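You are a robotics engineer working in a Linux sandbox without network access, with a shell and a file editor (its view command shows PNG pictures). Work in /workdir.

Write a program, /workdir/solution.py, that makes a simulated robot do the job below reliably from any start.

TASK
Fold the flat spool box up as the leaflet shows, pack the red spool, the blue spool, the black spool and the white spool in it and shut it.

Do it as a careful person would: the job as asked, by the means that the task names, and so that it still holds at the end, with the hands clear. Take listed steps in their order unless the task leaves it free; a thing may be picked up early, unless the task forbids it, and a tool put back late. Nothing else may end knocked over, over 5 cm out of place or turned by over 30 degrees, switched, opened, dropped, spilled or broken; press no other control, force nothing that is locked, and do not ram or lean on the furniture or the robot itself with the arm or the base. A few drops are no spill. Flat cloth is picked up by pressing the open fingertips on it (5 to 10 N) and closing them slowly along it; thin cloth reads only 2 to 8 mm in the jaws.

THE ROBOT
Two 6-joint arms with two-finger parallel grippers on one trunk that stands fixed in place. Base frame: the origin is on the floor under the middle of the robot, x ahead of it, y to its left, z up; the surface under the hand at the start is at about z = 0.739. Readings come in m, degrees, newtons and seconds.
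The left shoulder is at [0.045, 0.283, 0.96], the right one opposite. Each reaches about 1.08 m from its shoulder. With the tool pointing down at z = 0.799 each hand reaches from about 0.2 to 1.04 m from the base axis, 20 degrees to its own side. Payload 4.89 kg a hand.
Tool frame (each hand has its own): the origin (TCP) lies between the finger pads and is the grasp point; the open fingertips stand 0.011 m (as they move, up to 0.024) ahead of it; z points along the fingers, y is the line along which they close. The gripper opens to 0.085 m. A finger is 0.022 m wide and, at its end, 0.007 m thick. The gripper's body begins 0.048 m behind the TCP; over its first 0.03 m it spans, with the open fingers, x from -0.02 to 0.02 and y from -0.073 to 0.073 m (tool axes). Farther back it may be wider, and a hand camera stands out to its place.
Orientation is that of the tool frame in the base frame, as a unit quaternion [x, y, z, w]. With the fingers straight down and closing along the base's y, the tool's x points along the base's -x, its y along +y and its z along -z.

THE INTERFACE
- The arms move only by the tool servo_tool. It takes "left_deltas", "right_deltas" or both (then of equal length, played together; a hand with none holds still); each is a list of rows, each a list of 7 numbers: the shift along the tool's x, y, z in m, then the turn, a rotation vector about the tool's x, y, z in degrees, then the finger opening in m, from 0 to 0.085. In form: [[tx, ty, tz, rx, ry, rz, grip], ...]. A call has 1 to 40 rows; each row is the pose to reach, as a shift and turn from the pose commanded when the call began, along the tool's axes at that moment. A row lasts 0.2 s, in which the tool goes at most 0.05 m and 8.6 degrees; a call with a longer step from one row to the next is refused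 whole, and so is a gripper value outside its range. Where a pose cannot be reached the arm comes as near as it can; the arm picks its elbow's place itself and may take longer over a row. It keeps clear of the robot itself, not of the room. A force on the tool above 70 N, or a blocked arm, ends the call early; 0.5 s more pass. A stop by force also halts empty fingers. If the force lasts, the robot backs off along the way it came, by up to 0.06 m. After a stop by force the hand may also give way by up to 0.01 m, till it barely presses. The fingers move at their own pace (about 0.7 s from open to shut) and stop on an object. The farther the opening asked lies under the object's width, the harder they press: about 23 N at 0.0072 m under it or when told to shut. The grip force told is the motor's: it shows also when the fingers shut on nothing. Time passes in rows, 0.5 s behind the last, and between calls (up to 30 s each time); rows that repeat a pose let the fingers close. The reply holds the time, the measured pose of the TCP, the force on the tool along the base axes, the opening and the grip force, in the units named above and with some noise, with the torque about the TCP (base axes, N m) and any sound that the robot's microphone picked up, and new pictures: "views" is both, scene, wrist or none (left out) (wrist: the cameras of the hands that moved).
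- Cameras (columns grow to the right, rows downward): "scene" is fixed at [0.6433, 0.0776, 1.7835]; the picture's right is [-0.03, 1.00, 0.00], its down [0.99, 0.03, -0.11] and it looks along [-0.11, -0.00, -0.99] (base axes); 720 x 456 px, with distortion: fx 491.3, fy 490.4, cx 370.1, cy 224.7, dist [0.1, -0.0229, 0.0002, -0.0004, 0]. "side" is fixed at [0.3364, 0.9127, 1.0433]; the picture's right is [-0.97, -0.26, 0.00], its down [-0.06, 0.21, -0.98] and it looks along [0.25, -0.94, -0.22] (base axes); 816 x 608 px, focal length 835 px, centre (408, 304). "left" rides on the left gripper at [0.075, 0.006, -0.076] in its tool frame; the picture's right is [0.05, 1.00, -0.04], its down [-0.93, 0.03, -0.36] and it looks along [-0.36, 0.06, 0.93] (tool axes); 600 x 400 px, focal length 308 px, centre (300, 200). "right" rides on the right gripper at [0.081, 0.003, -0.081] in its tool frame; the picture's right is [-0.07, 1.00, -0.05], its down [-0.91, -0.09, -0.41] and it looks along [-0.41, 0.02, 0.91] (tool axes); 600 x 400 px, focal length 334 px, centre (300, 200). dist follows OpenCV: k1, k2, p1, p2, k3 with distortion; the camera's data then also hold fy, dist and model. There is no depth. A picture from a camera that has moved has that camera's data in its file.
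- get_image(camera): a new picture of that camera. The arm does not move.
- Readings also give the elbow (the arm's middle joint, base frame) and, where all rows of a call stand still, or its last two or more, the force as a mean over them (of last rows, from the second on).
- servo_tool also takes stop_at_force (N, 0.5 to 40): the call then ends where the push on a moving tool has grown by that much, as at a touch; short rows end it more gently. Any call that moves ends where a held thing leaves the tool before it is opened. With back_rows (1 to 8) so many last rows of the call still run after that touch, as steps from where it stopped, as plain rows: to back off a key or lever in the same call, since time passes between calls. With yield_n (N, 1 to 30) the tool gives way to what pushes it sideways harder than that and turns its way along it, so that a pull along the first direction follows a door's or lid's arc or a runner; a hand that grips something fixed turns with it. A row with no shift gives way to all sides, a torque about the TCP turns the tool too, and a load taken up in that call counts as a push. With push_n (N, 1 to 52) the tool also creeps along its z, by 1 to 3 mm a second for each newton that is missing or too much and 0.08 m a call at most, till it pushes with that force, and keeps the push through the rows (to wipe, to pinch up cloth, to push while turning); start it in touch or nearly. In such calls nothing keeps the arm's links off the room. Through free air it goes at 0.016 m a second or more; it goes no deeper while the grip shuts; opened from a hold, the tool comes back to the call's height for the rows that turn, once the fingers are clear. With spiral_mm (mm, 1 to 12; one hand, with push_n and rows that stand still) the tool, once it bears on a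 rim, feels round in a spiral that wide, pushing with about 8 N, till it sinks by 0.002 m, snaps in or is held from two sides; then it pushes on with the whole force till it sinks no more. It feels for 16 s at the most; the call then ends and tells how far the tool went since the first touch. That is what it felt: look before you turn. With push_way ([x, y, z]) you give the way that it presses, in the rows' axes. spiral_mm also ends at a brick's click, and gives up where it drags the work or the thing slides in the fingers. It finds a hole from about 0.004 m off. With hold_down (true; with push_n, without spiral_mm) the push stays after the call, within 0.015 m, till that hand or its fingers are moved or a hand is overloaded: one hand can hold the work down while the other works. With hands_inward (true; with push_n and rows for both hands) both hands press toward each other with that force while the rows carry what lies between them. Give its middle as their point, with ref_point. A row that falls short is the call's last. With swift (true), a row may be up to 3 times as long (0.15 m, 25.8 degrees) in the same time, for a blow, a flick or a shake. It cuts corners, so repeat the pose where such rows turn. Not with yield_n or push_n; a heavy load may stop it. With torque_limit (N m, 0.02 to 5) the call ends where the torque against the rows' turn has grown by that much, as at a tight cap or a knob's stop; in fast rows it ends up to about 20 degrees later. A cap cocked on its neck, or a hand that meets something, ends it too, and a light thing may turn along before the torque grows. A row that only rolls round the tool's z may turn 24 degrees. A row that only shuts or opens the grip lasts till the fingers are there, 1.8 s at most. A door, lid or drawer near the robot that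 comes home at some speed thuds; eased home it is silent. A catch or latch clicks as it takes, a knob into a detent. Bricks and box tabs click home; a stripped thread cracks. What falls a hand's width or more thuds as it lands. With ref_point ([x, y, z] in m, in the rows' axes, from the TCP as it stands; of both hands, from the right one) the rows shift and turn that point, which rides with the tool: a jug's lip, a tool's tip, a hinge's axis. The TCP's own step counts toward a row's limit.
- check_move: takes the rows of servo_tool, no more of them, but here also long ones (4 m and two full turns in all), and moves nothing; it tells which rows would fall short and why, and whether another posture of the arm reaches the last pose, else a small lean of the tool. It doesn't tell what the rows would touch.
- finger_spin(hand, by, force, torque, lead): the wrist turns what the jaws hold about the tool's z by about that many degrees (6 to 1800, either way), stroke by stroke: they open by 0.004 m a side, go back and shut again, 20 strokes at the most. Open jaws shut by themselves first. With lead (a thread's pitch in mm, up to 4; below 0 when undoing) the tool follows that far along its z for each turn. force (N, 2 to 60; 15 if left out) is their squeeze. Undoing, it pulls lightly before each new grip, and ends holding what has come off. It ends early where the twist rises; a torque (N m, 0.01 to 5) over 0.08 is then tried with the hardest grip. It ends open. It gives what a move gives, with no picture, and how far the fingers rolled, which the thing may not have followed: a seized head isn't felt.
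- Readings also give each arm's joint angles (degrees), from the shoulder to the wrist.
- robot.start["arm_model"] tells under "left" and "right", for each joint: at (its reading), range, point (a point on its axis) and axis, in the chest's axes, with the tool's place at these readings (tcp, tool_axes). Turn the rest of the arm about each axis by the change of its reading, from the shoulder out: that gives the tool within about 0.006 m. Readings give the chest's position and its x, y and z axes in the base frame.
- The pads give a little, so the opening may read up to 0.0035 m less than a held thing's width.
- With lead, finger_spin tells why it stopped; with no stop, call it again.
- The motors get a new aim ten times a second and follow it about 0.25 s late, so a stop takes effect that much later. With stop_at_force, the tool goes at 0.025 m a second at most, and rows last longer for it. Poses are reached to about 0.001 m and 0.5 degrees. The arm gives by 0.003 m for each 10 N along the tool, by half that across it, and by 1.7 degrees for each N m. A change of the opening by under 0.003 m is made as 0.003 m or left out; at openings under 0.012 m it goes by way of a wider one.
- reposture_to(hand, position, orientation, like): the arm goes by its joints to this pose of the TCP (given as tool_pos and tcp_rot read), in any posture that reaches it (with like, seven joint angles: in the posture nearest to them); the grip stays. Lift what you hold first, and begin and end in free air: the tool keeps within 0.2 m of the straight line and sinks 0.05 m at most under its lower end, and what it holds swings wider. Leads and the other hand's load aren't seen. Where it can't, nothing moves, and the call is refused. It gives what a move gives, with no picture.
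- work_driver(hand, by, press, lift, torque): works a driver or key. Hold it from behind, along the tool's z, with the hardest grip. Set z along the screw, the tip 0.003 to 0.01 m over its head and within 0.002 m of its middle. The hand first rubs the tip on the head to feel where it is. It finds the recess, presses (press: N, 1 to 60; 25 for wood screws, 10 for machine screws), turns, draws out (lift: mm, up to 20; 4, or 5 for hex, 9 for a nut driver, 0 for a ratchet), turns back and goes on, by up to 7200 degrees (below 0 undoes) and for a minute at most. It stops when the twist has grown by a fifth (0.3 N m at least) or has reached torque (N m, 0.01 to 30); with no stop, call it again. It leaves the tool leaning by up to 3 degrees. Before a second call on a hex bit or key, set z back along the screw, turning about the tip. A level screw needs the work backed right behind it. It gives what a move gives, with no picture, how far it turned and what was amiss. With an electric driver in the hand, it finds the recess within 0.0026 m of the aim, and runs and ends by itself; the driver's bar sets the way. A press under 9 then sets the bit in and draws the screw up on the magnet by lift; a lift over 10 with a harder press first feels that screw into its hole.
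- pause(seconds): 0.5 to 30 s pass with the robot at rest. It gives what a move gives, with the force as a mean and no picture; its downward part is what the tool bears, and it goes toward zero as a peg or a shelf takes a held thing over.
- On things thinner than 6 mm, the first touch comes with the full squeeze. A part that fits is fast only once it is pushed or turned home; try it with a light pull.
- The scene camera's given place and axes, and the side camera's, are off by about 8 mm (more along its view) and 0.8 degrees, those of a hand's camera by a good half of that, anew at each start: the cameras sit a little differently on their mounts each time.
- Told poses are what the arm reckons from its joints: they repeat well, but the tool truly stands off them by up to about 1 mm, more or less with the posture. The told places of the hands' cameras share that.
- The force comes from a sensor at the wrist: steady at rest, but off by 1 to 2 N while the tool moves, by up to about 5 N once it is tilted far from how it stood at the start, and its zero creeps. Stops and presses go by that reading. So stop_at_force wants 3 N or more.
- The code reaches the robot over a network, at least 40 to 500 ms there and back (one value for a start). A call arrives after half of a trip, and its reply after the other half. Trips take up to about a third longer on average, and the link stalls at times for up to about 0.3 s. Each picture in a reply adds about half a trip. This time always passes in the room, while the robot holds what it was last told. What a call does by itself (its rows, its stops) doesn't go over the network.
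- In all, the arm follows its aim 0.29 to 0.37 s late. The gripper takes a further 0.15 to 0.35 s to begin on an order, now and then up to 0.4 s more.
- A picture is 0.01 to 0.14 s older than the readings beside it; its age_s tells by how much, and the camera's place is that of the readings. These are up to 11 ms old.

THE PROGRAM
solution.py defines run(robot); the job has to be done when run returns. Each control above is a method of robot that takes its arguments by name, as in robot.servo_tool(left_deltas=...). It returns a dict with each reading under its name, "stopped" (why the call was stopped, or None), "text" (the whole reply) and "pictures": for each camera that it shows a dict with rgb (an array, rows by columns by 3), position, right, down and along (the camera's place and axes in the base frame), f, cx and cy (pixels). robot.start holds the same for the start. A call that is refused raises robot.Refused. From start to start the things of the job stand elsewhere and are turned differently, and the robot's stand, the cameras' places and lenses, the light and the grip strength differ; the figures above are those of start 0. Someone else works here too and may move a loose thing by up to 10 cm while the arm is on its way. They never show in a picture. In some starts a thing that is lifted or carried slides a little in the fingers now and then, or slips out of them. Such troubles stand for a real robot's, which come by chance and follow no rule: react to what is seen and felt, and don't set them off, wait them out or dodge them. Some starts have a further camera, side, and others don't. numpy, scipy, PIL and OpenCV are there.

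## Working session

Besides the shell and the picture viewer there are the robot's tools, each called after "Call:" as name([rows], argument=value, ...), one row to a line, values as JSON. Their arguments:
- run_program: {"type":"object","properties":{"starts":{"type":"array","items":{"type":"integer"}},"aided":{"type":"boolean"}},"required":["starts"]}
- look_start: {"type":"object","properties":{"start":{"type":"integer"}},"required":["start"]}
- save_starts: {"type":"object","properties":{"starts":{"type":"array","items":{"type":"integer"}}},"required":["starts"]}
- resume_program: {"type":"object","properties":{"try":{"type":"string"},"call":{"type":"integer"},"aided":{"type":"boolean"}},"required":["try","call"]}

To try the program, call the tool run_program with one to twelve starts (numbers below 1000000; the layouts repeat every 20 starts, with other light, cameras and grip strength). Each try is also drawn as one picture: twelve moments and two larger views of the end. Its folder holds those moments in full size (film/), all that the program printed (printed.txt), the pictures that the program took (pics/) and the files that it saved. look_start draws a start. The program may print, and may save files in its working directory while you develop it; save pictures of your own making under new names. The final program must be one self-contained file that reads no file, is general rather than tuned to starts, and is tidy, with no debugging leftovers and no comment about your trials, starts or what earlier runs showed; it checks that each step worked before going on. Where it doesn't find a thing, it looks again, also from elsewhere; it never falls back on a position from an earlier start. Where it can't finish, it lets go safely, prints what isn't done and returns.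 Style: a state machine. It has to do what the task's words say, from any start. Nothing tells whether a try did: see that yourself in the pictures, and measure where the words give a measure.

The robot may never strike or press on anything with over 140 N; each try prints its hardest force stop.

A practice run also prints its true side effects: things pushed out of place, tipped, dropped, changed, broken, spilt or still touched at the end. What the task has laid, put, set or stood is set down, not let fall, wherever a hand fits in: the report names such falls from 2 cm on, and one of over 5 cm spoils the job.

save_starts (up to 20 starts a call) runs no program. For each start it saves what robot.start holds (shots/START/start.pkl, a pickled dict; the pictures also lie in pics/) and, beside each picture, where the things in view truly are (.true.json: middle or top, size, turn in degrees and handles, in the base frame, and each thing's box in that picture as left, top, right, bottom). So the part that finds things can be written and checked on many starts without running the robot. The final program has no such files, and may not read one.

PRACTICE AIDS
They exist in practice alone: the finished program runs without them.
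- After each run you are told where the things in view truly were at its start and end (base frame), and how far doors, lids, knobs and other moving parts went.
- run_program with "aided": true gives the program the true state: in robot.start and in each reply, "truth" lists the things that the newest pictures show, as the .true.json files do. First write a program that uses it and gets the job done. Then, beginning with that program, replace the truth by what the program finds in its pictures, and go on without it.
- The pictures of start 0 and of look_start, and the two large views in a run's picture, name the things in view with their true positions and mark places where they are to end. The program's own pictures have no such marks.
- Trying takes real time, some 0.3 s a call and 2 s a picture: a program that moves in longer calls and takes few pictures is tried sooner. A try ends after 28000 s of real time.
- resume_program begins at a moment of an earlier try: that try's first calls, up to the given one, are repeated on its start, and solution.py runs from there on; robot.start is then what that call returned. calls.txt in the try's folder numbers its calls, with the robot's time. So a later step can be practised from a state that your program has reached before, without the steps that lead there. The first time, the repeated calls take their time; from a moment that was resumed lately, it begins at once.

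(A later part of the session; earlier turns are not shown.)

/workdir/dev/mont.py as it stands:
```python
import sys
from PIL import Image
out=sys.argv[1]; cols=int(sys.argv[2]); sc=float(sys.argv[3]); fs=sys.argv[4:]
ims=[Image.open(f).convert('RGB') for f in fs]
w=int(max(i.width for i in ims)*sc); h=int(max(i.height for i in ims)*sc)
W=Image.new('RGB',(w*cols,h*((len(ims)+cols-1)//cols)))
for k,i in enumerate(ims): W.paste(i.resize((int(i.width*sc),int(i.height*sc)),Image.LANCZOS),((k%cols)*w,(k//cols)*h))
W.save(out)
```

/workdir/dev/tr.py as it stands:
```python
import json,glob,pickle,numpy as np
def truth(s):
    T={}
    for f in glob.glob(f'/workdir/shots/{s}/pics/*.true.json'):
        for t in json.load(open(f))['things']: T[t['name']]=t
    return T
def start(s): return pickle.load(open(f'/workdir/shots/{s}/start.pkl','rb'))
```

```bash
cd /workdir && cat src/p6_job.py
```

```text
# ------------------------------------------------------------------------------------------------
# The job
# ------------------------------------------------------------------------------------------------

ROUGH_TABLE_Z = 739.0
HOME = {hand: Pose(vec(450, 500 * side, 300), DOWN, OPEN) for hand, side in ARM_SIDE.items()}
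POSE_SLACK = {"x": 8, "y": 8, "yaw": 2}
FRONT_VIEW = viewpoint(vec(-25, -90, 280), vec(0, -65, 0))
BACK_VIEW = viewpoint(vec(-25, 180, 300), vec(0, 160, 0))
LID_VIEW = viewpoint(vec(-25, 230, 400), vec(0, 110, 0))
FLAP_VIEW = viewpoint(vec(-25, -70, 330), vec(0, 80, 0))
SHUT_VIEW = viewpoint(vec(-25, 300, 270), vec(0, 60, 0))
NESTS = dict(zip(SPOOLS, (vec(-35, 37, 0), vec(35, 37, 0), vec(-35, -33, 0), vec(35, -33, 0))))
GRASP_HEIGHT = 6.0
TRIES = 4


class State(Enum):
    SURVEY = "find the box and the spools"
    CLEAR = "move the spools out of the way"
    PLACE = "lay the flat box square to the robot"
    SIDES = "fold the sides up"
    FRONT_EARS = "fold the front ears in"
    FRONT_WALL = "raise the front wall"
    ROLL = "roll the inner wall over and lock its tabs"
    BACK_EARS = "fold the back ears in"
    BACK_WALL = "raise the back wall"
    WINGS = "fold the lid's wings"
    FLAP = "fold the lid's flap"
    PACK = "pack the spools"
    SHUT = "shut the lid"
    DONE = "done"


class Job:
    """One method for each state.  Each looks, does what is missing, checks it and returns the next state."""

    def __init__(self, robot):
        self.arms = Arms(robot)
        self.belief = first_belief(ROUGH_TABLE_Z)
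        self.palettes = {}
        self.table = None
        self.spools = {}
        self.holder = None
        self.carrier = None

    @property
    def lid_hand(self):
        return "left" if self.belief["side"] > 0 else "right"

    @property
    def front_hand(self):
        return "right" if self.belief["side"] > 0 else "left"

    def use_table_frame(self):
        self.arms.frame = Frame(z=self.belief["z"])

    def use_box_frame(self):
        self.arms.frame = box_frame(self.belief)

    def go_home(self, *hands):
        frame = self.arms.frame
        self.use_table_frame()
        away = [hand for hand in hands if norm(self.arms.goal(hand) - HOME[hand].tip) > 20]
        if away:
            tips = {hand: self.arms.goal(hand) for hand in away}
            self.arms.travel({hand: [Pose(vec(tip[:2], max(tip[2], 240))), HOME[hand]] for hand, tip in tips.items()})
        if self.holder in hands:
            self.holder = None
        self.arms.frame = frame

    # Looking

    def view(self, camera):
        return self.arms.view(camera).sort_pixels(self.palettes[camera])

    def overview(self, x=580, ys=(450, 170)):
        """Pictures of the whole table from the scene camera and from both hands."""
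        self.go_home(*HANDS)
        self.use_table_frame()
        views = [self.arms.view("scene")]
        for y in ys:
            self.arms.travel({hand: [Pose(vec(x, side * y, 330), aim(vec(-0.2, 0, -1)), OPEN)]
                              for hand, side in ARM_SIDE.items()})
            views += [self.arms.view(hand) for hand in HANDS]
        return views

    def note_spools(self, views):
        self.spools = {}
        for view in views:
            for colour, spool in find_spools(view, self.belief).items():
                if colour not in self.spools or spool.score > self.spools[colour].score:
                    self.spools[colour] = spool

    def look(self, hand, pose, guesses=({},)):
        """Look at the box from `pose`.  Of the guesses at its folds, the one that fits best is refined."""
        self.use_box_frame()
        if norm(self.arms.goal(hand) - pose.tip) > 15:
            self.arms.hop(hand, min(pose.tip[2], 230), pose)
        view = self.view(hand)
        settling = {name: 1.0 for name, *_ in PANELS if self.belief[name]}
        fits = [fit_box([view], {**self.belief, **guess}, {**POSE_SLACK, **settling, **dict.fromkeys(guess, 10)}, 8)
                for guess in guesses]
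        belief, support = max(fits, key=lambda fit: fit[1] + 8 * (fit is fits[0]))
        if support < 60:
            raise Trouble("the box is not where it was")
        self.belief = belief
        self.use_box_frame()
        return view

    def angle(self, hand, pose, fold, *guesses):
        self.look(hand, pose, [{fold: guess} for guess in guesses])
        return self.belief[fold]

    def height_of(self, fold):
        panel = [name for name, *_ in PANELS].index(fold)
        return by_panel(box_corners(self.belief))[panel][:, 2].max() - self.belief["z"] - CARD

    # Handling

    def hold(self, hand):
        """Press the box's floor on the table with this hand, which leans out of the other's way."""
        self.use_box_frame()
        if self.holder == hand:
            return
        at_lid = hand == self.lid_hand
        self.go_home(self.front_hand if at_lid else self.lid_hand)
        self.look(hand, BACK_VIEW if at_lid else FRONT_VIEW)
        y, lean = (55, 25) if at_lid else (-5, -20)
        self.arms.hop(hand, 120, Pose(vec(0, y, 14), aim(vec(0, -sin(lean), -cos(lean))), 0))
        if not self.arms.touch(hand, -18 * EZ):
            raise Trouble("the box's floor was not felt")
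        self.arms.shift(hand, 0 * EZ, rest=5, push_n=35, push_way=-EZ, hold_down=True)
        self.holder = hand

    def raise_lip(self, hand, pose, leaf, push, angle, folds):
        """Bend a flat leaf till a finger can get under its edge.  `folds` is how it should look then."""
        for attempt in range(TRIES + 1):
            if self.height_of(list(folds)[-1]) > 5:
                return
            if attempt < TRIES:
                bend_lip(self.arms, hand, leaf, push + 2 * attempt, angle)
                self.look(hand, pose, [folds, dict.fromkeys(folds, 0)])
        raise Trouble("an edge of the card does not come off the table")

    def spot_spool(self, hand, colour):
        """Hover over a spool, following it if it was moved.  Returns the axes to grasp it with."""
        others = [spool for name, spool in self.spools.items() if name != colour]
        for height in (100, 100, 200, 100, 100):
            place = self.spools[colour].place
            axes = self.table.grasp_axes(place, others)
            via = self.table.way(self.arms.goal(hand)[:2], place)[19]
            self.arms.hop(hand, 100, Pose(vec(via, max(height, self.arms.goal(hand)[2])), axes, OPEN), Pose(vec(place, height)))
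            seen = find_spools(self.view(hand), self.belief, place, (170, 170), 1.0).get(colour)
            if seen and seen.score > 0.7:
                self.spools[colour] = seen
                if norm(seen.place - place) < 30 and height == 100:
                    return self.table.grasp_axes(seen.place, others)
        del self.spools[colour]
        raise Trouble(f"the {colour} spool is not where it was")

    def grasp_spool(self, hand, colour):
        self.use_table_frame()
        for _ in range(TRIES):
            axes = self.spot_spool(hand, colour)
            spool = self.spools[colour]
            self.arms.travel({hand: [Pose(vec(spool.place, 70), axes), Pose(vec(spool.place, WALL_HEIGHT + 8))]})
            if not self.arms.touch(hand, vec(spool.place, GRASP_HEIGHT) - self.arms.goal(hand)):
                self.arms.shift(hand, 0 * EZ, gap=2 * spool.radius - 12, rest=3)
                if abs(self.arms.gap(hand) - 2 * spool.radius + 1) < 5:
                    self.carrier = hand
                    return
                self.arms.shift(hand, 0 * EZ, gap=OPEN, rest=2)
        raise Trouble(f"the {colour} spool could not be grasped")

    def carry_spool(self, colour, goal, axes):
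        """Carry the grasped spool to `goal`, low over the table.  False if it slipped out."""
        others = [spool for name, spool in self.spools.items() if name != colour]
        way = self.table.way(self.spools[colour].place, goal, others)
        crowded = any(norm(way - spool.place).min() < 80 for spool in others)
        height = GRASP_HEIGHT + 12 + SPOOL_HEIGHT * crowded
        return self.carry_through(colour, Pose(vec(way[0], height)), Pose(vec(way[19], height)), Pose(vec(goal, height), axes))

    def carry_through(self, colour, *poses):
        hand, spool = self.carrier, self.spools[colour]
        arrived = self.arms.go(hand, *poses, pace=25)
        self.spools[colour] = spool._replace(place=self.arms.frame.to_base(self.arms.tip(hand))[:2])
        if arrived and self.arms.gap(hand) > 2 * spool.radius - 7:
            return True
        self.set_down()
        return False

    def set_down(self):
        """Lower the carrying hand till the spool stands, and let go of it."""
        hand, self.carrier = self.carrier, None
        self.arms.touch(hand, (1 - self.arms.goal(hand)[2]) * EZ)
        self.arms.shift(hand, 0.5 * EZ, gap=min(OPEN, max(self.arms.gap(hand), 50) + 10), rest=2)
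        self.arms.travel({hand: [Pose(vec(self.arms.goal(hand)[:2], 100))]})

    def let_go(self):
        """Set down what is held and take both hands clear."""
        self.use_table_frame()
        if self.carrier:
            self.set_down()
        for hand in sorted(HANDS, key=lambda hand: hand == self.holder):
            if self.arms.goal(hand)[2] < 230:
                back = -self.arms.measured(hand)[1][:, 2]
                self.arms.shift(hand, 5 * back, gap=max(self.arms.gap(hand), 12), rest=2)
                self.arms.shift(hand, 60 * back, pace=15)
        self.go_home(*HANDS)

    def look_again(self):
        """Find the box and the spools anew, wherever they are now."""
        views = [view.sort_pixels(self.palettes[view.camera]) for view in self.overview(640, (400, 150))]
        self.go_home(*HANDS)
        tints = {camera: palette[0] for camera, palette in self.palettes.items()}
        rough = find_box(views, self.belief, tints, self.belief["yaw"] + np.arange(-45, 46, 5))
        fits = [fit_box(views, start, {"x": 30, "y": 30, "yaw": 8}) for start in (self.belief, rough) if start]
        self.belief = max(fits, key=lambda fit: fit[1])[0]
        self.note_spools(views)

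    # The states

    def survey(self):
        views = self.overview()
        cameras = ("scene",) + HANDS

        def of(camera):
            return [view for view in views if view.camera == camera]

        def calibrate(slack, reach):
            self.palettes = {camera: (tints[camera], card_tint(of(camera), self.belief)) for camera in cameras}
            for view in views:
                view.sort_pixels(self.palettes[view.camera])
            for camera in cameras:
                spread = vec(8, 8, 12, 0.8, 0.8, 0.8, 0.8) * (1 if camera == "scene" else 0.6)
                slack.update(zip(mount_keys(camera), spread))
            self.belief, support = fit_box(views, self.belief, slack, reach)
            if support < 60 * len(views):
                raise Trouble("the outline that was seen is not that of the box")

        self.belief = {**first_belief(ROUGH_TABLE_Z), "x": BEST_PLACE[0]}
        tints = {camera: table_tint(of(camera), self.belief) for camera in cameras}
        rough = find_box(views, self.belief, tints, range(0, 360, 5))
        if rough is None:
            views += self.overview(700, (300, 120))[1:]
            rough = find_box(views, self.belief, tints, range(0, 360, 5))
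        if rough is None:
            raise Trouble("the flat box was not found")
        self.belief = rough
        calibrate({"x": 20, "y": 20, "z": 8, "yaw": 5, "scale": 0.03}, 20)
        middle = vec(box_frame(self.belief).to_base(BALANCE_POINT)[:2], 0)
        for hand, other in (HANDS, HANDS[::-1]):
            self.go_home(other)
            side = ARM_SIDE[hand]
            for eye, roll in (((0, 0, 300), 80), ((-110, 0, 230), 0), ((0, 120 * side, 300), 0), ((0, 0, 300), -70)):
                self.arms.travel({hand: [viewpoint(middle + eye, middle, turn(EZ, roll * side) @ -EX)]})
                views.append(self.arms.view(hand))
        calibrate({"x": 10, "y": 10, "z": 8, "yaw": 3, "scale": 0.03}, 12)
        self.belief["side"] = 1 if cos(self.belief["yaw"]) >= 0 else -1
        self.table = TableMap(views, self.belief)
        self.note_spools(views[:5])
        return State.CLEAR

    def clear(self):
        side = self.belief["side"]
        spool_room = self.table.spool_room(self.table.blank_route(self.belief), side)
        for _ in range(3 * TRIES):
            self.need_spools()
            in_the_way = [name for name, spool in self.spools.items() if self.table.lack(spool_room, [spool.place], 5)[0]]
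            if not in_the_way:
                return State.PLACE
            colour = min(in_the_way, key=lambda name: side * self.spools[name].place[1])
            start = self.spools[colour].place
            hand, other = self.front_hand, self.lid_hand
            if reach_left(hand, start) < min(0, reach_left(other, start)):
                hand, other = other, hand
            others = [spool for name, spool in self.spools.items() if name != colour]
            spots = [self.table.spool_spot(free, start, {hand, self.front_hand}, others)
                     for free in (spool_room, to_box(self.belief) - SPOOL_RADII[-1])[:1 + (hand == self.lid_hand)]]
            goal = next((spot for spot in spots if spot is not None), None)
            if goal is None:
                raise Trouble("there is no room for the spools")
            self.go_home(other)
            self.grasp_spool(hand, colour)
            if self.carry_spool(colour, goal, self.table.grasp_axes(goal, others)):
                self.set_down()
        raise Trouble("the spools do not stay out of the way")

    def need_spools(self):
        for colour in SPOOLS:
            if colour not in self.spools:
                raise Trouble(f"the {colour} spool was not found")

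    def place(self):
        route = self.table.blank_route(self.belief)
        if len(route) == 1:
            return State.SIDES
        self.go_home(*HANDS)
        self.use_box_frame()
        arms, frame = self.arms, self.arms.frame
        far_is_left = frame.axes[1, 0] > -0.15 * self.belief["side"]
        hands = dict(zip((FAR, NEAR), HANDS if far_is_left else HANDS[::-1]))
        camera = -EX * np.sign(frame.axes[0, 0])
        leans = {s: aim(vec(-0.1 * s, 0, -1), camera) for s in hands}
        grips = {s: vec(s * (SIDE_EDGE_X + FINGER_HALF_WIDTH + 4), CARRY_GRIP_Y, 8) for s in hands}
        for s, hand in hands.items():
            arms.hop(hand, 120, Pose(grips[s], leans[s], OPEN))
            arms.touch(hand, -9 * EZ)
        arms.move({hand: [Pose(arms.goal(hand) + 0.5 * EZ)] for hand in HANDS}, rest=6, push_n=7, hands_inward=True)
        held = {s: arms.goal(hand) for s, hand in hands.items()}
        paths = {hand: [] for hand in HANDS}
        for pose, lift in [(pose, 5) for pose in route] + [(route[-1], 1)]:
            there = box_frame({**self.belief, **dict(zip(("x", "y", "yaw"), pose))})
            for s, hand in hands.items():
                paths[hand].append(Pose(frame.from_base(there.to_base(held[s] + lift * EZ)), frame.axes.T @ there.axes @ leans[s]))
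        arms.move(paths, pace=10, rest=2)
        self.belief.update(zip(("x", "y", "yaw"), route[-1]))
        self.use_box_frame()
        arms.move({hand: [Pose(arms.goal(hand) + 6 * s * EX)] for s, hand in hands.items()}, pace=3)
        arms.travel({hand: [Pose(arms.goal(hand) + 100 * EZ)] for hand in HANDS})
        self.go_home(self.front_hand)
        self.look(self.lid_hand, BACK_VIEW)
        if len(self.table.blank_route(self.belief)) > 1:
            raise Trouble("the flat box did not come along")
        return State.SIDES

    def sides(self):
        self.hold(self.lid_hand)
        hand = self.front_hand
        self.look(hand, FRONT_VIEW)
        for s in (FAR, NEAR):
            fold, peak = ("side", s), 160
            self.raise_lip(hand, FRONT_VIEW, SIDE_LEAF[s], 17, 32, {fold: 12})
            while self.belief[fold] < 80:
                if peak > 175:
                    raise Trouble("a side does not stay up")
                fold_side(self.arms, hand, s, self.belief[fold], peak)
                ears = dict.fromkeys((("front ear", s), ("back ear", s)), -15)
                self.look(hand, FRONT_VIEW, [{fold: 87, **ears}, {fold: 50}, {fold: 12}])
                peak += 6
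        return State.FRONT_EARS

    def fold_ears(self, hand, pose, name, end):
        for s in (FAR, NEAR):
            fold_ear(self.arms, hand, s, end, 147)
            self.belief[name, s] = 85
            self.look(hand, pose, [{("side", s): self.belief["side", s]}])

    def front_ears(self):
        self.hold(self.lid_hand)
        self.fold_ears(self.front_hand, FRONT_VIEW, "front ear", -1)
        return State.FRONT_WALL

    def front_wall(self):
        self.hold(self.lid_hand)
        hand = self.front_hand
        self.raise_lip(hand, FRONT_VIEW, INNER_LEAF, 14, 44, {"front": 3, "rim": 12, "inner": 1})
        if self.belief["front"] < 30:
            raise_front(self.arms, hand, self.belief["front"])
            self.look(hand, FRONT_VIEW, [{"front": angle, "rim": self.belief["rim"]} for angle in (46, 25, 3)])
        if self.belief["front"] < 30:
            raise Trouble("the front wall did not come up")
        return State.ROLL

    def roll(self):
        self.hold(self.lid_hand)
        hand = self.front_hand
        self.arms.sounds = ""
        roll_front(self.arms, hand, self.belief["front"])
        self.belief.update({"front": 90, "rim": 90, "inner": 90, ("side", FAR): 90, ("side", NEAR): 90})
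        self.belief.update({("front ear", s): 90 for s in (FAR, NEAR)})
        self.look(hand, FRONT_VIEW)
        press_rim(self.arms, hand, 0)
        self.look(hand, FRONT_VIEW)
        if self.arms.sounds.count("click") < 2:
            raise Trouble("the tabs did not click home")
        return State.BACK_EARS

    def back_ears(self):
        self.hold(self.front_hand)
        self.look(self.lid_hand, BACK_VIEW)
        self.fold_ears(self.lid_hand, BACK_VIEW, "back ear", 1)
        return State.BACK_WALL

    def back_wall(self):
        self.hold(self.front_hand)
        hand = self.lid_hand
        self.raise_lip(hand, BACK_VIEW, FLAP_LEAF, 15, 40, {"flap": 17})
        if self.belief["back"] < 30:
            raise_back(self.arms, hand, self.belief["back"])
            self.look(hand, LID_VIEW, [{"back": angle, "flap": self.belief["flap"]} for angle in (40, 20, 0)])
        if self.belief["back"] < 30:
            raise Trouble("the back wall did not come up")
        return State.WINGS

    def wings(self):
        self.hold(self.front_hand)
        hand = self.lid_hand
        for s in (FAR, NEAR):
            fold = "wing", s
            if self.belief[fold] < 40:
                fold_wing(self.arms, hand, s, self.belief["back"], self.belief[fold], 100)
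                if self.angle(hand, LID_VIEW, fold, 55, 25, 0) < 40:
                    raise Trouble("a wing of the lid did not fold")
        return State.FLAP

    def flap(self):
        self.hold(self.front_hand)
        hand = self.lid_hand
        fold_flap(self.arms, hand, self.belief["back"], self.belief["flap"])
        crimp_flap(self.arms, hand, self.belief["back"], 152)
        self.go_home(hand)
        self.holder = None
        if self.angle(self.front_hand, FLAP_VIEW, "flap", 92, 60, 20) < 75:
            raise Trouble("the lid's flap did not fold")
        return State.PACK

    def in_box(self, colour):
        place = box_frame(self.belief).from_base(vec(self.spools[colour].place, 0))
        return np.abs(place[:2]).max() < 55

    def watch_box(self):
        view = self.look(self.lid_hand, LID_VIEW)
        return find_spools(view, self.belief, self.arms.frame.origin[:2], (125, 125), 1.0)

    def pack(self):
        self.need_spools()
        hand = self.front_hand
        self.go_home(hand)
        for colour in SPOOLS:
            for attempt in range(TRIES + 1):
                seen = self.watch_box()
                if colour in seen:
                    self.spools[colour] = seen[colour]
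                    if self.in_box(colour):
                        break
                if attempt == TRIES:
                    raise Trouble(f"the {colour} spool is not in the box")
                self.pack_spool(hand, colour)
        return State.SHUT

    def pack_spool(self, hand, colour):
        nest, frame = NESTS[colour], box_frame(self.belief)
        axes = aim(-EZ, vec(-1, -np.sign(nest[0] * nest[1]), 0))
        door = vec(nest[0], -WALL_Y - 75, 0)
        self.grasp_spool(hand, colour)
        if not self.carry_spool(colour, frame.to_base(door)[:2], frame.axes @ axes * (1, frame.side, 1)):
            return
        self.watch_box()
        over = (WALL_HEIGHT + GRASP_HEIGHT + 9) * EZ
        if self.carry_through(colour, Pose(door + over), Pose(nest + over, axes), Pose(nest + over - 8 * EZ)):
            self.set_down()
        self.arms.travel({hand: [Pose(vec(0, -200, 120))]})

    def shut(self):
        hands = {FAR: self.lid_hand, NEAR: self.front_hand}
        self.look(self.lid_hand, LID_VIEW)
        lower_lid(self.arms, hands, self.belief["back"], self.belief["lid"])
        tuck_flap(self.arms, self.lid_hand, self.front_hand)
        self.go_home(self.front_hand)
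        self.belief.update({"back": 90, "lid": 90, "flap": 90, ("wing", FAR): 90, ("wing", NEAR): 90})
        if self.angle(self.lid_hand, SHUT_VIEW, "lid", 90, 80, 65, 45) < 85:
            raise Trouble("the lid does not stay shut")
        self.go_home(self.lid_hand)
        return State.DONE


def run(robot):
    job = Job(robot)
    state, setbacks, shaken = State.SURVEY, Counter(), False
    while state is not State.DONE and setbacks[state] < TRIES:
        try:
            if shaken:
                job.let_go()
                if state is not State.SURVEY:
                    job.look_again()
            shaken = False
            state = getattr(job, state.name.lower())()
        except (Trouble, robot.Refused) as trouble:
            print(f"While trying to {state.value}: {trouble}")
            setbacks[state] += 1
            shaken = True
    if state is State.DONE:
        print("The box is folded, packed and shut.")
        return
    try:
        job.let_go()
    except (Trouble, robot.Refused) as trouble:
        print(f"The hands could not be taken fully clear: {trouble}")
    states = list(State)
    print("Not done: " + "; ".join(step.value for step in states[states.index(state):-1]))
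```

```bash
cd /workdir && cat dev/hook.py && cat dev/build.py && cat dev/sum.py && sed -n 1,200p dev/core.py
```

```text
# ---- dev hook
import pickle, base64, zlib, traceback, inspect
np.set_printoptions(precision=1,suppress=True,linewidth=200)
_NAMES={'front':'front wall','rim':'wall top','inner':'inner wall','back':'back wall','lid':'lid','flap':'lid flap'}
def _tp(T):
    M={('flat spool box','centre'):0,('left side','pivot'):-81.5,('right side','pivot'):81.5,('front wall','pivot'):-86.6j,('back wall','pivot'):86.6j}
    flat=lambda n:abs(T.get(n,{'now':9})['now'])<2
    if flat('back wall'): M.update({('lid','pivot'):125.7j,('lid flap','pivot'):288.6j,('left lid wing','pivot'):-77.1+207.2j,('right lid wing','pivot'):77.1+207.2j})
    if flat('front wall'): M.update({('wall top','pivot'):-125.6j})
    K=[k for k in M if k[0] in T]
    A=np.array([M[k] for k in K]); B=np.array([T[k[0]][k[1]][:2] for k in K])@[1000,1000j]
    a=np.angle(np.sum((B-B.mean())*np.conj(A-A.mean()))+57**2*np.exp(1j*np.radians(T['flat spool box']['yaw']))); c=B.mean()-A.mean()*np.exp(1j*a)
    return np.array([c.real,c.imag,np.degrees(a)])
class _Spy:
    def __init__(s,r): s.r=r; s.start=r.start; s.Refused=r.Refused; s.n=DEV.get('n',0); s.T={}; s.log=open('log.txt','w'); s.job=None; s.t=0
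    def __getattr__(s,name):
        def f(**kw):
            r=getattr(s.r,name)(**kw); s.n+=1; s.t=r.get('t',s.t)
            if r.get('truth'): s.T={t['name'].replace('flat spool box ',''):t for t in r['truth']}
            st=[x for x in inspect.stack(0)[1:7] if x.function not in('move','go','shift','travel','hop','pause','touch','view')]
            hs=[h for h in HANDS if h+'_deltas' in kw or name=='pause']; F=s.job.arms.frame; o=f"{s.n} {s.t:.0f} {st[0].function} {name[:3]}"
            for h in hs:
                R=Rotation.from_quat(r[h+'_tcp_rot']).as_matrix(); g=1000*r[h+'_opening']
                o+=f" {h[0]}{F.from_base(1000*np.array(r[h+'_tool_pos'])+R[:,2]*tip_ahead(g))} F{np.array(r[h+'_ft_force'])@F.axes} g{g:.1f}"
            if s.job.holder and s.job.holder not in hs and name!='get_image': o+=f" H{(np.array(r[s.job.holder+'_ft_force'])@F.axes).astype(int)}"
            X=[l[:150] for l in r['text'].split('\n') if not l.startswith(('left_','right_','chest','t:','left joints','right joints','stopped in row','stops so far'))]
            print(' '.join(o.split()),(r.get('stopped') or '')[:60],X if X and name!='get_image' else '',file=s.log,flush=True)
            return r
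        return f
_run=run; _look=Job.look; _init=Job.__init__; _fit=fit_box; _S={}; _D={'looks':[],'states':{}}
def fit_box(*a,**k):
    r=_fit(*a,**k); _S.setdefault('sup',[]).append(int(r[1])); return r
def _cmp(j,tag):
    sp=j.arms.robot; T=sp.T; b=j.belief; o=f"{sp.n} {tag} sup{_S.pop('sup','')}"
    if 'flat spool box' in T:
        tp=_tp(T); o+=f" err{vec(box_frame(b).from_base(vec(tp[:2],0))[:2],wrap(tp[2]-b['yaw']))}"
    o+=f" at{vec(b['x'],b['y'],b['yaw'])}"
    for n,*_ in PANELS:
        tn=_NAMES.get(n) if isinstance(n,str) else ('right ' if n[1]*b['side']>0 else 'left ')+n[0].replace('wing','lid wing')
        t=T[tn]['now'] if tn in T else np.nan; old=_S.get(n,(0,0))
        if abs(b[n]-old[0])>1.5 or abs(t-old[1])>1.5:
            o+=f" {n if isinstance(n,str) else n[0].replace(' ear','E')+'+-'[n[1]<0]}={b[n]:.0f}"+(f"/{t:.0f}" if t==t else ''); _S[n]=(b[n],t if t==t else old[1])
    print(' '.join(o.split()))
def _lk(j,*a,**k):
    before=dict(j.belief)
    try: return _look(j,*a,**k)
    finally:
        _cmp(j,'look'); _D['looks'].append((j.arms.robot.n,before,a[2:],dict(j.belief),j.arms.robot.T))
Job.look=_lk
def _wrap(name):
    f=getattr(Job,name)
    def g(j):
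        sp=j.arms.robot
        if DEV.get('resume'):
            st=DEV.pop('resume'); d=pickle.loads(zlib.decompress(base64.b64decode(DEV['data'])))
            j.belief,j.palettes,j.holder=d['belief'],d['palettes'],d['holder']; j.spools={k:Spool(*v) for k,v in d['spools'].items()}; j.arms.aimed=d['aimed']
            j.table=TableMap.__new__(TableMap); j.table.to_edge,j.table.to_tall=[np.cumsum(a,1)/2. for a in d['table']]; j.use_box_frame()
            return State[st.upper()]
        if name==DEV.get('stop'): raise KeyboardInterrupt
        _S['k',name]=_S.get(('k',name),0)+1
        print(f"== {name} call {sp.n} t {sp.t:.0f}")
        _D['states'][sp.n]=dict(state=name,belief=dict(j.belief),palettes=j.palettes,holder=j.holder,spools={k:tuple(v) for k,v in j.spools.items()},aimed=dict(j.arms.aimed))
        try: r=f(j)
        except (Trouble,sp.Refused) as e:
            _S['bad']=_S.get('bad',0)+1
            if _S['bad']>=DEV.get('troubles',1): print('TROUBLE',sp.n,e); raise KeyboardInterrupt
            raise
        if name=='survey':
            _cmp(j,'survey z%.1f s%.4f'%(j.belief['z'],j.belief['scale'])); print({k[:3]:(*map(int,v.place),round(float(v.score),2)) for k,v in j.spools.items()},j.table.blank_route(j.belief)[-1])
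            _D['table']=[np.diff(np.round(np.clip(a,-200,200)*2),axis=1,prepend=0).astype(np.int16) for a in(j.table.to_edge,j.table.to_tall)]
        return r
    setattr(Job,name,g)
for _s in list(State)[:-1]: _wrap(_s.name.lower())
def _in(j,r): _init(j,r); r.job=j
Job.__init__=_in
def run(robot):
    sp=_Spy(robot)
    try: _run(sp)
    except KeyboardInterrupt: pass
    except Exception: print(traceback.format_exc()[-900:])
    print('end',sp.n,sp.t); pickle.dump(_D,open('dev.pkl','wb'))
    for c in ('side','scene'):
        try: robot.get_image(camera=c)
        except Exception: pass
    print('.'*3000)
"""build.py [final] [stop=state] [troubles=n] [resume=try:call]"""
import sys,glob,pickle,zlib,base64
A=dict((a.split('=')+[1])[:2] for a in sys.argv[1:])
s=''.join(open(f).read() for f in sorted(glob.glob('/workdir/src/p*.py')))
if 'final' not in A:
    D={k:(int(v) if k=='troubles' else v) for k,v in A.items()}
    if 'resume' in A:
        t,n=A['resume'].split(':'); P=pickle.load(open(f'/workdir/runs/{t}/dev.pkl','rb')); d=P['states'][int(n)]
        for f in sorted(glob.glob(f"/workdir/runs/*_{t.split('_')[1]}/dev.pkl")):
            Q=pickle.load(open(f,'rb'))
            if 'table' in Q: d['table']=Q['table']
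        D.update(resume=d['state'],n=int(n),data=base64.b64encode(zlib.compress(pickle.dumps(d))).decode())
    s+=f'\nDEV={D!r}\n'+open('/workdir/dev/hook.py').read()
compile(s,'solution.py','exec'); open('/workdir/solution.py','w').write(s)
"""sum.py [run number]: one short report per try"""
import sys,glob,re,numpy as np
n=sys.argv[1] if len(sys.argv)>1 else sorted(glob.glob('/workdir/runs/*'))[-1].split('/')[-1][:3]
for d in sorted(glob.glob(f'/workdir/runs/{n}_*')):
    L=[l.rstrip() for l in open(d+'/printed.txt') if not l.startswith('.....')]
    E=[np.array(m.split(),float) for l in L for m in re.findall(r'err\[(.*?)\]',l)]
    first={}; bad=[]
    for l in L:
        for k,a,t in re.findall(r' ([\w+-]+)=(-?\d+)(?:/(-?\d+))?',l):
            if int(a)>30: first.setdefault(k,a+(f'/{t}' if t and abs(int(t)-int(a))>1 else ''))
            if t and abs(int(t)-int(a))>6 and k not in('rim','inner'): bad.append(f'{l.split()[0]}:{k}={a}/{t}')
    at=re.findall(r'at\[(.*?)\]',' '.join(L))
    print('###',d.split('/')[-1],'maxerr',np.abs(E).max(0) if E else '', 'at',at[-1] if at else '',' '.join(f'{k}={v}' for k,v in first.items() if k not in('rim','inner')),*bad[:6])
    print('   ',' | '.join(l[:170] for l in L if not re.match(r'\d+ (look|survey)|==|\{',l)),'last',[l for l in L if l.startswith('==')][-1:])
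    try:
        for l in open(d+'/log.txt'):
            m=re.search(r"stopped in row.*|\['.*",l)
            if m and not re.fullmatch(r"stopped in row \d+ \(\w+ hand\): the force on the tool change.{0,3}( \['heard: click(, click)?'\])?\s*",m[0]): print('     ',' '.join(l.split()[:3]),m[0][:190])
    except OSError: pass
import glob
for f in sorted(glob.glob('/workdir/src/p*.py')): exec(compile(open(f).read(),f,'exec'))
np.set_printoptions(precision=2,suppress=True,linewidth=200)
import json,pickle,time,sys
from tr import *
def load(f):
    d=json.load(open(f[:-4]+'.json')); d['rgb']=cv2.imread(f)[...,::-1].copy(); return View(f[:-4].split('_')[-1],d)
def overlay(v,b,k=1):
    im=cv2.resize(v.rgb[...,::-1].astype(np.uint8),None,fx=k,fy=k)
    def px(p):
        return (cv2.projectPoints(np.column_stack([p/v.focal,np.ones(len(p))]),np.zeros(3),np.zeros(3),v.lens,v.distortion)[0][:,0]+.5)*k
    if v.edge is not None and len(v.edge):
        for p in px(v.edge): cv2.circle(im,tuple(map(int,p)),1,(0,0,255),-1)
    for p in px(np.clip(silhouette(v.ideal(b,box_corners(b)))[0],-700,700)): cv2.circle(im,tuple(map(int,p)),0,(0,255,0),-1)
    return im
def grid(ims,cols,f='/workdir/dev/m0.png',k=1):
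    h=max(i.shape[0] for i in ims); w=max(i.shape[1] for i in ims); n=-(-len(ims)//cols)
    M=np.zeros((h*n,w*cols,3),np.uint8)
    for j,i in enumerate(ims): M[j//cols*h:j//cols*h+i.shape[0],j%cols*w:j%cols*w+i.shape[1]]=i
    cv2.imwrite(f,cv2.resize(M,None,fx=k,fy=k,interpolation=cv2.INTER_AREA))
def flatplot(V,b,f='/workdir/dev/m0.png',k=3.6):
    im=np.full((int(270*k),int(520*k),3),255,np.uint8); F=box_frame(b)
    px=lambda p:(int((p[1]+185)*k*16),int((p[0]+135)*k*16))
    for n,_,_,_,P in PANELS: cv2.polylines(im,[np.array([px(p) for p in P[:len(P)//2]])],True,(0,0,0),1,cv2.LINE_AA,4)
    for j,v in enumerate(V):
        c,A=v.pose(b); r=np.column_stack([v.edge/v.focal,np.ones(len(v.edge))])@A.T
        n=v.edge_normal@A[:,:2].T; z=b['z']+3*((n[:,:2]*r[:,:2]).sum(1)>0)
        p=F.from_base(c+r*((z-c[2])/r[:,2])[:,None]); col=tuple(map(int,cv2.cvtColor(np.uint8([[[j*180//len(V),255,220]]]),cv2.COLOR_HSV2BGR)[0,0]))
        for q in p: cv2.circle(im,px(q),16,col,-1,cv2.LINE_AA,4)
    cv2.imwrite(f,im)
def true_pose(T):
    T={n.replace('flat spool box ',''):t for n,t in T.items()}
    M={('flat spool box','centre'):0,('left side','pivot'):-81.5,('right side','pivot'):81.5,('front wall','pivot'):-86.6j,('back wall','pivot'):86.6j}
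    flat=lambda n:abs(T.get(n,{'now':9})['now'])<2
    if flat('back wall'): M.update({('lid','pivot'):125.7j,('lid','centre'):207.2j,('lid flap','pivot'):288.6j,('left lid wing','pivot'):-77.1+207.2j,('right lid wing','pivot'):77.1+207.2j})
    if flat('front wall'): M.update({('wall top','pivot'):-125.6j,('inner wall','pivot'):-132.1j})
    K=[k for k in M if k[0] in T]
    A=np.array([M[k] for k in K]); B=np.array([T[k[0]][k[1]][:2] for k in K])@[1000,1000j]
    y=np.radians(T['flat spool box']['yaw'])
    a=np.angle(np.sum((B-B.mean())*np.conj(A-A.mean()))+57**2*np.exp(1j*y)); c=B.mean()-A.mean()*np.exp(1j*a)
    return np.array([c.real,c.imag,np.degrees(a)])
def pics(d): return [f for f in sorted(glob.glob(d+'/pics/*.png')) if '/000_' not in f]
def looks(d):
    """(call, view, belief before, args, belief after, truth) of each look of a try"""
    D=pickle.load(open(d+'/dev.pkl','rb')); pal=[s['palettes'] for s in D['states'].values()][-1]
    N=[int(l.split()[0]) for l in open(d+'/log.txt') if l.split()[3]=='get']; F=dict(zip(N,pics(d)))
    for n,b0,a,b1,T in D['looks']:
        if n in F:
            v=load(F[n]); v.file=F[n]; yield n,v.sort_pixels(pal[v.camera]),b0,a,b1,T
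```

```bash
cd /workdir && ls runs/033_start17 runs/033_start17/pics | head -60; awk 'NR>=60' runs/033_start17/log.txt | cut -c1-260 | tail -40
```

```text
runs/033_start17:
calls.txt
dev.pkl
film
film.png
log.txt
pics
printed.txt
solution.py

runs/033_start17/pics:
000_left.json
000_left.png
000_right.json
000_right.png
000_scene.json
000_scene.png
000_side.json
000_side.png
002_scene.json
002_scene.png
004_left.json
004_left.png
005_right.json
005_right.png
007_left.json
007_left.png
008_right.json
008_right.png
012_left.json
012_left.png
015_left.json
015_left.png
017_left.json
017_left.png
020_left.json
020_left.png
024_right.json
024_right.png
026_right.json
026_right.png
029_right.json
029_right.png
031_right.json
031_right.png
034_right.json
034_right.png
047_left.json
047_left.png
063_scene.json
063_scene.png
065_left.json
065_left.png
066_right.json
066_right.png
068_left.json
068_left.png
069_right.json
069_right.png
074_right.json
60 112 grasp_spool ser r[525.6 298.9 49.9] F[ 0. -0.5 0.1] g85.2  
61 115 grasp_spool ser r[526. 298.6 6.8] F[ 0. -0.2 0.1] g85.2  
62 117 grasp_spool ser r[526.1 298.9 7.5] F[-0.1 0. -0.1] g47.2  
63 123 carry_through ser r[ 824.4 -284.2 20. ] F[-0.4 0.1 -0.5] g47.2  
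64 125 set_down ser r[ 824.1 -284.5 7.5] F[-0.2 -0.1 0.1] g47.2 stopped in row 1 (right hand): the force on the tool changed 
65 126 set_down ser r[ 824.3 -284.3 7. ] F[-0.1 -0.1 0.2] g60.4  
66 128 set_down ser r[ 824.5 -284.5 100.2] F[-0.2 -0.1 -0.1] g60.4  
67 132 go_home ser r[ 450.3 -497.6 301.3] F[-0.1 0.1 0.1] g85.2  
68 136 place ser r[136.3 24.5 9.2] F[-0.2 -0.6 0.5] g85.2  
69 138 place ser r[136.4 24.5 1.3] F[-0.7 -0.4 1. ] g85.2 stopped in row 1 (right hand): the force on the tool changed 
70 142 place ser l[-136.3 24.4 7.6] F[-0. -0.4 0.9] g85.2  
71 143 place ser l[-135.9 24.7 1.6] F[0.2 0. 1.1] g85.2 stopped in row 1 (left hand): the force on the tool changed  
72 145 place ser l[-126. 25. 1.7] F[-3.8 0.1 1.6] g85.2 r[125.5 24.6 3.1] F[ 1.9 -0.1 2.6] g85.2  
73 151 place ser l[-50.5 -99.7 4.3] F[-0.5 -0.5 2.8] g85.2 r[164.1 29.1 2.9] F[-0.2 -0.1 0. ] g85.2  
74 152 place ser l[-131.2 24.9 4.5] F[1.8 0.3 2.5] g85.2 r[131. 24.5 3.2] F[-0.4 -0.1 0. ] g85.2  
75 154 place ser l[-131.4 24.7 103.2] F[ 0.1 0.3 -0.2] g85.2 r[130.9 24.3 103.4] F[-0.1 -0.2 -0.5] g85.2  
76 158 go_home ser r[ 453.3 -500.8 301.2] F[ 0.2 -0.4 -0.3] g85.2  
77 161 look ser l[ 12.4 171.9 184.1] F[ 0.8 -0.1 1.2] g85.2  
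78 161 look get  
```

```bash
cd /workdir && grep -h " place " runs/031_start16/log.txt runs/033_start19/log.txt runs/033_start5/log.txt | cut -c1-200; echo; awk '$1>=262' runs/033_start5/log.txt | cut -c1-220 | head -70; grep -v '^\.\.\.' runs/033_start5/printed.txt | tail -22
```

```text
63 133 place ser l[136.3 25.2 8.2] F[-0.7 0.6 0. ] g84.7  
64 134 place ser l[136.3 25. 0.9] F[0.2 0.8 2.5] g85.2  
65 138 place ser r[-135.1 24.8 9.6] F[-0.3 -0.4 0. ] g84.7  
66 139 place ser r[-134.9 24.7 1.1] F[-0.1 0.3 1.2] g84.7  
67 141 place ser l[131.9 25.9 0.7] F[ 7.3 -0.9 2.4] g85.2 r[-130.2 25.1 1.2] F[-7. -2.2 1.4] g85.2  
68 147 place ser l[111.5 -15.5 1.4] F[ 6.6 -2. -0.7] g85.2 r[-110.4 124.4 2.3] F[-6.8 2.3 -0.3] g85.2  
69 148 place ser l[135.9 24.7 0.9] F[-1.3 -0.1 0.9] g84.7 r[-133.4 25.2 2.3] F[ 0.4 -0.4 -0.1] g84.7  
70 150 place ser l[136.1 24.9 101.2] F[-0.5 -0.5 -0.2] g84.7 r[-134.2 25.1 103.2] F[ 0.5 -0.5 -0.2] g84.7  
57 126 place ser l[138.6 24.7 9.8] F[0.7 0.1 0.8] g85.3  
58 127 place ser l[138.9 24.3 1.2] F[-0.8 0.3 0.6] g85.3 stopped in row 1 (left hand): the force on the tool changed  
59 131 place ser r[-136.6 25.1 7.9] F[0. 0.5 0.1] g85.3  
60 132 place ser r[-136.3 25.2 1.2] F[0.3 0.6 0.5] g85.3 stopped in row 1 (right hand): the force on the tool changed 
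61 135 place ser l[132.3 25.1 2.4] F[ 5.6 -0.4 0.7] g85.3 r[-129.5 25. 1.3] F[-7.1 0.2 1.5] g85.3  
62 139 place ser l[156.7 86.9 3.7] F[6.5 0.1 0.7] g85.3 r[-104.3 107.2 2.3] F[-5.7 0.3 -0.4] g85.3  
63 140 place ser l[135.4 24.4 2.8] F[-0.4 -0.1 1.4] g85.3 r[-133.6 24.4 3.1] F[0.8 0.4 0.2] g85.3  
64 142 place ser l[135.4 24. 103. ] F[-0.6 -0.2 0. ] g85.3 r[-134.2 24.6 102.7] F[-0.1 0. -0.2] g85.3  
86 188 place ser l[134.7 25. 8. ] F[-0.2 -1. 0. ] g85.2  
87 189 place ser l[134.9 25.1 1.5] F[0.2 0. 1.9] g85.2 stopped in row 1 (left hand): the force on the tool changed  
88 194 place ser r[-136.4 25. 7.3] F[ 0.6 -0.7 1.2] g85.2  
89 195 place ser r[-136.4 24.6 1.7] F[-0.3 -1.2 1.6] g85.2 stopped in row 1 (right hand): the force on the tool changed 
90 197 place ser l[130.9 25. 2.2] F[ 6.6 0.9 -0.2] g85.2 r[-132. 24.1 1.9] F[-7.1 -0.1 2.1] g85.2  
91 205 place ser l[ 2.1 -162.5 3.5] F[ 3.4 -4.7 0.1] g85.2 r[-158.2 46.1 2.4] F[-4.4 3.3 0.7] g85.2  
92 206 place ser l[134.9 23.8 3.4] F[ 0. -0.8 -0.3] g85.2 r[-135.9 24.8 3.1] F[-0.2 0.3 -0.1] g85.2  
93 208 place ser l[135.1 24. 103.5] F[ 1.2 -0.4 0. ] g85.2 r[-136.1 24.2 103.6] F[-0.1 0.1 0.3] g85.2  

262 685 look get  
263 688 carry_through ser r[-34.5 37.5 51.8] F[-0.1 -0.5 -0.3] g50.8  
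264 690 set_down ser r[-34.7 37.6 42.9] F[-0.2 -0.3 1.8] g50.8 stopped in row 1 (right hand): the force on the tool changed 
265 691 set_down ser r[-34.5 37.8 42.6] F[-0.7 -0.5 4.3] g61.2  
266 693 set_down ser r[-34.4 37. 99.8] F[0.3 0.3 0.4] g60.7  
267 695 pack_spool ser r[ -0.4 -200.1 121.4] F[ 0.1 -0.2 0.8] g60.7  
268 695 look get  
269 697 let_go ser r[ 621. -270.5 126.3] F[0.2 0.2 0.2] g60.7  
270 699 let_go ser r[ 621. -270.2 186.3] F[ 0.2 0.1 -0.2] g60.7  
271 703 go_home ser l[450.6 499.9 300.5] F[ 0.5 -1.7 0. ] g85.2 r[ 449.4 -499. 300.8] F[0.3 0.6 0.5] g85.2  
272 703 overview get  
273 706 overview ser l[640.1 400.1 329.1] F[-0.3 -1.3 -0.3] g85.2 r[ 640.5 -400. 330.3] F[-0.7 -0.5 0.3] g85.2  
274 706 overview get  
275 706 overview get  
276 709 overview ser l[640.8 150.4 331.4] F[ 0.2 -0.6 0. ] g85.2 r[ 639.5 -150. 330.6] F[-0.2 -0.6 0.9] g85.2  
277 709 overview get  
278 709 overview get  
279 713 go_home ser l[449.1 499.8 301. ] F[ 1.2 -0.8 0.2] g85.2 r[ 451.4 -500.5 300.4] F[-0.1 -0.4 0.8] g85.2  
280 719 look ser l[ 9.3 197. 288.4] F[-0.4 -1. 0.5] g85.2  
281 719 look get  
282 724 spot_spool ser r[590.5 -35. 99.8] F[ 0.3 -0.7 0.4] g85.2  
283 724 spot_spool get  
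284 726 grasp_spool ser r[590.3 -32.7 50.3] F[0. 0. 0.7] g85.2  
285 729 grasp_spool ser r[590. -32. 6.1] F[0.2 0. 1.7] g85.2  
286 730 grasp_spool ser r[590.2 -32. 11.6] F[-0.5 -1. 3.8] g60.4  
287 732 grasp_spool ser r[590.1 -32. 5.9] F[0.1 0. 0.3] g85.2  
288 734 spot_spool ser r[589.8 -32.1 99.8] F[ 0.3 -0.1 0.3] g85.2  
289 734 spot_spool get  
290 736 grasp_spool ser r[589. -38.9 50.4] F[0.4 0.3 0.7] g85.2  
291 739 grasp_spool ser r[589. -38.8 6.2] F[-0.6 0.1 0.8] g85.2  
292 740 grasp_spool ser r[589. -38.2 10.7] F[-0.6 -0.5 3.2] g60.4  
293 742 grasp_spool ser r[589. -39. 5.8] F[-0.2 -0.4 1. ] g85.2  
294 744 spot_spool ser r[589.2 -38.7 100.1] F[-0.6 0.5 0.1] g85.2  
295 744 spot_spool get  
296 746 grasp_spool ser r[588.4 -44.8 49.6] F[ 0.2 -0.5 0.8] g85.2  
297 749 grasp_spool ser r[589.3 -43.9 6. ] F[-0.2 -0.3 0.9] g85.2  
298 750 grasp_spool ser r[589.1 -43.8 10.7] F[-1.3 0.6 2.6] g60.4  
299 752 grasp_spool ser r[588.9 -44.3 6.2] F[ 0.1 -0.4 0.5] g85.2  
300 754 spot_spool ser r[589.7 -44. 100.6] F[-0.6 -0.4 0. ] g85.2  
301 754 spot_spool get  
302 756 grasp_spool ser r[588.7 -50.8 49.6] F[-0.4 -0.3 0.6] g85.2  
303 759 grasp_spool ser r[589.3 -49.7 6.1] F[ 0.2 -0.5 0.6] g85.2  
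304 761 grasp_spool ser r[588.9 -49.9 10.3] F[ 0.3 -0.3 0.4] g60.4  
305 762 grasp_spool ser r[589.1 -49.7 6. ] F[0.3 0.2 0.9] g85.2  
== back_ears call 179 t 446
181 look sup[332] err[-0.4 -0.1 -0.1] at[622.8 -69.5 -0.9] frontE-=90/90
186 look sup[450] err[-0.4 0.2 -0. ] at[622.8 -69.8 -1. ]
192 look sup[426] err[-0.2 -0.3 -0. ] at[623.4 -69.3 -1.2] backE+=85/84
198 look sup[396] err[-0.1 -0.1 0. ] at[623.9 -69.5 -1.2] backE-=85/86
== back_wall call 198 t 507
205 look sup[404, 404] err[-0.4 -0.1 0. ] at[624.2 -69.5 -1.2] flap=10
214 look sup[303, 300, 128] err[-0.4 0.9 0.1] at[624.6 -70.5 -1.3] back=38/36 flap=18
== wings call 214 t 554
224 look sup[321, 319, 302] err[-0.7 0.9 -0.3] at[625.2 -70.2 -1.2] wing+=59
234 look sup[310, 310, 283] err[-0.6 0.7 0. ] at[625.3 -69.9 -1.3] wing-=56
== flap call 234 t 607
252 look sup[409, 341, 341] err[-0.8 -0.3 -0.2] at[626. -69.1 -1.4] flap=93
== pack call 252 t 663
255 look sup[322] err[-0.8 1. -0.3] at[625.9 -70.4 -1.4] lid=0/5 flap=93/92 wing+=59/55 wing-=57/55
262 look sup[321] err[-0.4 1.3 -0.4] at[625.8 -70.7 -1.3]
268 look sup[34] err[ 18.7 142.3 -15.9] at[625.8 -70.7 -1.3]
While trying to pack the spools: the box is not where it was
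== pack call 279 t 713
281 look sup[62, 626, 248] err[-1.3 1. -0.1] at[648.5 69.5 -17.1]
TROUBLE 305 the red spool could not be grasped
end 305 762.0
```

```bash
cd /workdir && awk '$1>=252 && $1<=264' runs/033_start5/log.txt | cut -c1-220; ls runs/033_start5/pics | grep png | tail -18 | tr '\n' ' '; grep -h "carry_through\|set_down" runs/033_start19/log.txt | tail -12 | cut -c1-150
```

```text
252 663 look get  
253 667 go_home ser r[ 451.7 -501.1 298.9] F[ 0. -0.1 0.3] g84.8  
254 672 look ser l[ 8.6 196.9 287. ] F[ 0.1 0. -0.6] g85.2  
255 672 look get  
256 676 spot_spool ser r[ 520. -299.6 101. ] F[ 0.5 -0.1 0. ] g84.8  
257 676 spot_spool get  
258 678 grasp_spool ser r[ 520.1 -301.7 49.5] F[ 0.3 -0.2 0.4] g84.8  
259 681 grasp_spool ser r[ 519.6 -300.7 6.6] F[0.4 0.2 1.5] g84.8  
260 682 grasp_spool ser r[ 520. -300.6 8. ] F[ 0.4 -0.7 1. ] g51.2  
261 685 carry_through ser r[ 586.6 -229.9 20.4] F[-0.4 -0.5 0.8] g50.8  
262 685 look get  
263 688 carry_through ser r[-34.5 37.5 51.8] F[-0.1 -0.5 -0.3] g50.8  
264 690 set_down ser r[-34.7 37.6 42.9] F[-0.2 -0.3 1.8] g50.8 stopped in row 1 (right hand): the force on the tool changed 
279_left.png 298_right.png 302_left.png 304_right.png 309_left.png 315_left.png 320_scene.png 322_left.png 323_right.png 325_left.png 326_right.png 329_left.png 331_right.png 337_right.png 344_right.png 350_right.png 355_side.png 356_scene.png 250 633 set_down ser r[36.3 36.3 9.1] F[0.2 0.8 0.9] g59.6  
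251 634 set_down ser r[ 36.7 36.6 100.1] F[ 1.2 0.7 -0.2] g59.6  
260 649 carry_through ser r[ 511.4 -231.1 19. ] F[ 0.5 0.9 -0.9] g49.6  
262 652 carry_through ser r[-35.2 -32.9 49.4] F[ 0.6 0.4 -0.3] g49.6  
263 655 set_down ser r[-34.7 -33.2 9.5] F[1.3 0.5 1.2] g49.6 stopped in row 2 (right hand): the force on the tool changed 
264 656 set_down ser r[-34.8 -33.3 8.6] F[0.7 0.5 0.7] g59.6  
265 658 set_down ser r[-35.5 -32.5 100.4] F[ 0.7 0.9 -0.1] g59.6  
274 672 carry_through ser r[ 581.3 -232.1 18.8] F[ 0.6 0.5 -0.7] g49.6  
276 675 carry_through ser r[ 34.8 -32.3 49.7] F[ 1.1 0.7 -0.1] g49.6  
277 678 set_down ser r[ 35.3 -32.5 9.8] F[1.4 0.5 1.2] g49.6 stopped in row 2 (right hand): the force on the tool changed 
278 679 set_down ser r[ 34.6 -32.8 8.7] F[1.3 0.4 0.2] g59.6  
279 681 set_down ser r[ 34.9 -32.7 100.5] F[1.5 0.5 0.1] g59.6  
```

```bash
cd /workdir && python3 dev/mont.py dev/m0.png 2 1 runs/033_start5/pics/309_left.png runs/033_start5/pics/315_left.png runs/033_start5/pics/331_right.png runs/033_start5/pics/355_side.png; ls runs/033_start5/film; grep -n "^26[0-9]\|^ *26[0-9]" runs/033_start5/calls.txt | cut -c1-200 | head; sed -n 305,316p runs/033_start5/calls.txt | cut -c1-300
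```

```text
00_0s.png
01_40s.png
02_67s.png
03_105s.png
04_150s.png
05_194s.png
06_270s.png
07_340s.png
08_471s.png
09_667s.png
10_703s.png
11_763s.png
260:260 682.3 s servo_tool
261:261 685.0 s servo_tool
262:262 685.2 s get_image
263:263 688.5 s servo_tool
264:264 690.0 s servo_tool
265:265 691.4 s servo_tool
266:266 693.0 s servo_tool
267:267 695.4 s servo_tool
268:268 695.6 s get_image
269:269 697.3 s servo_tool
305 762.0 s servo_tool
306 762.2 s get_image
307 762.6 s get_image
```

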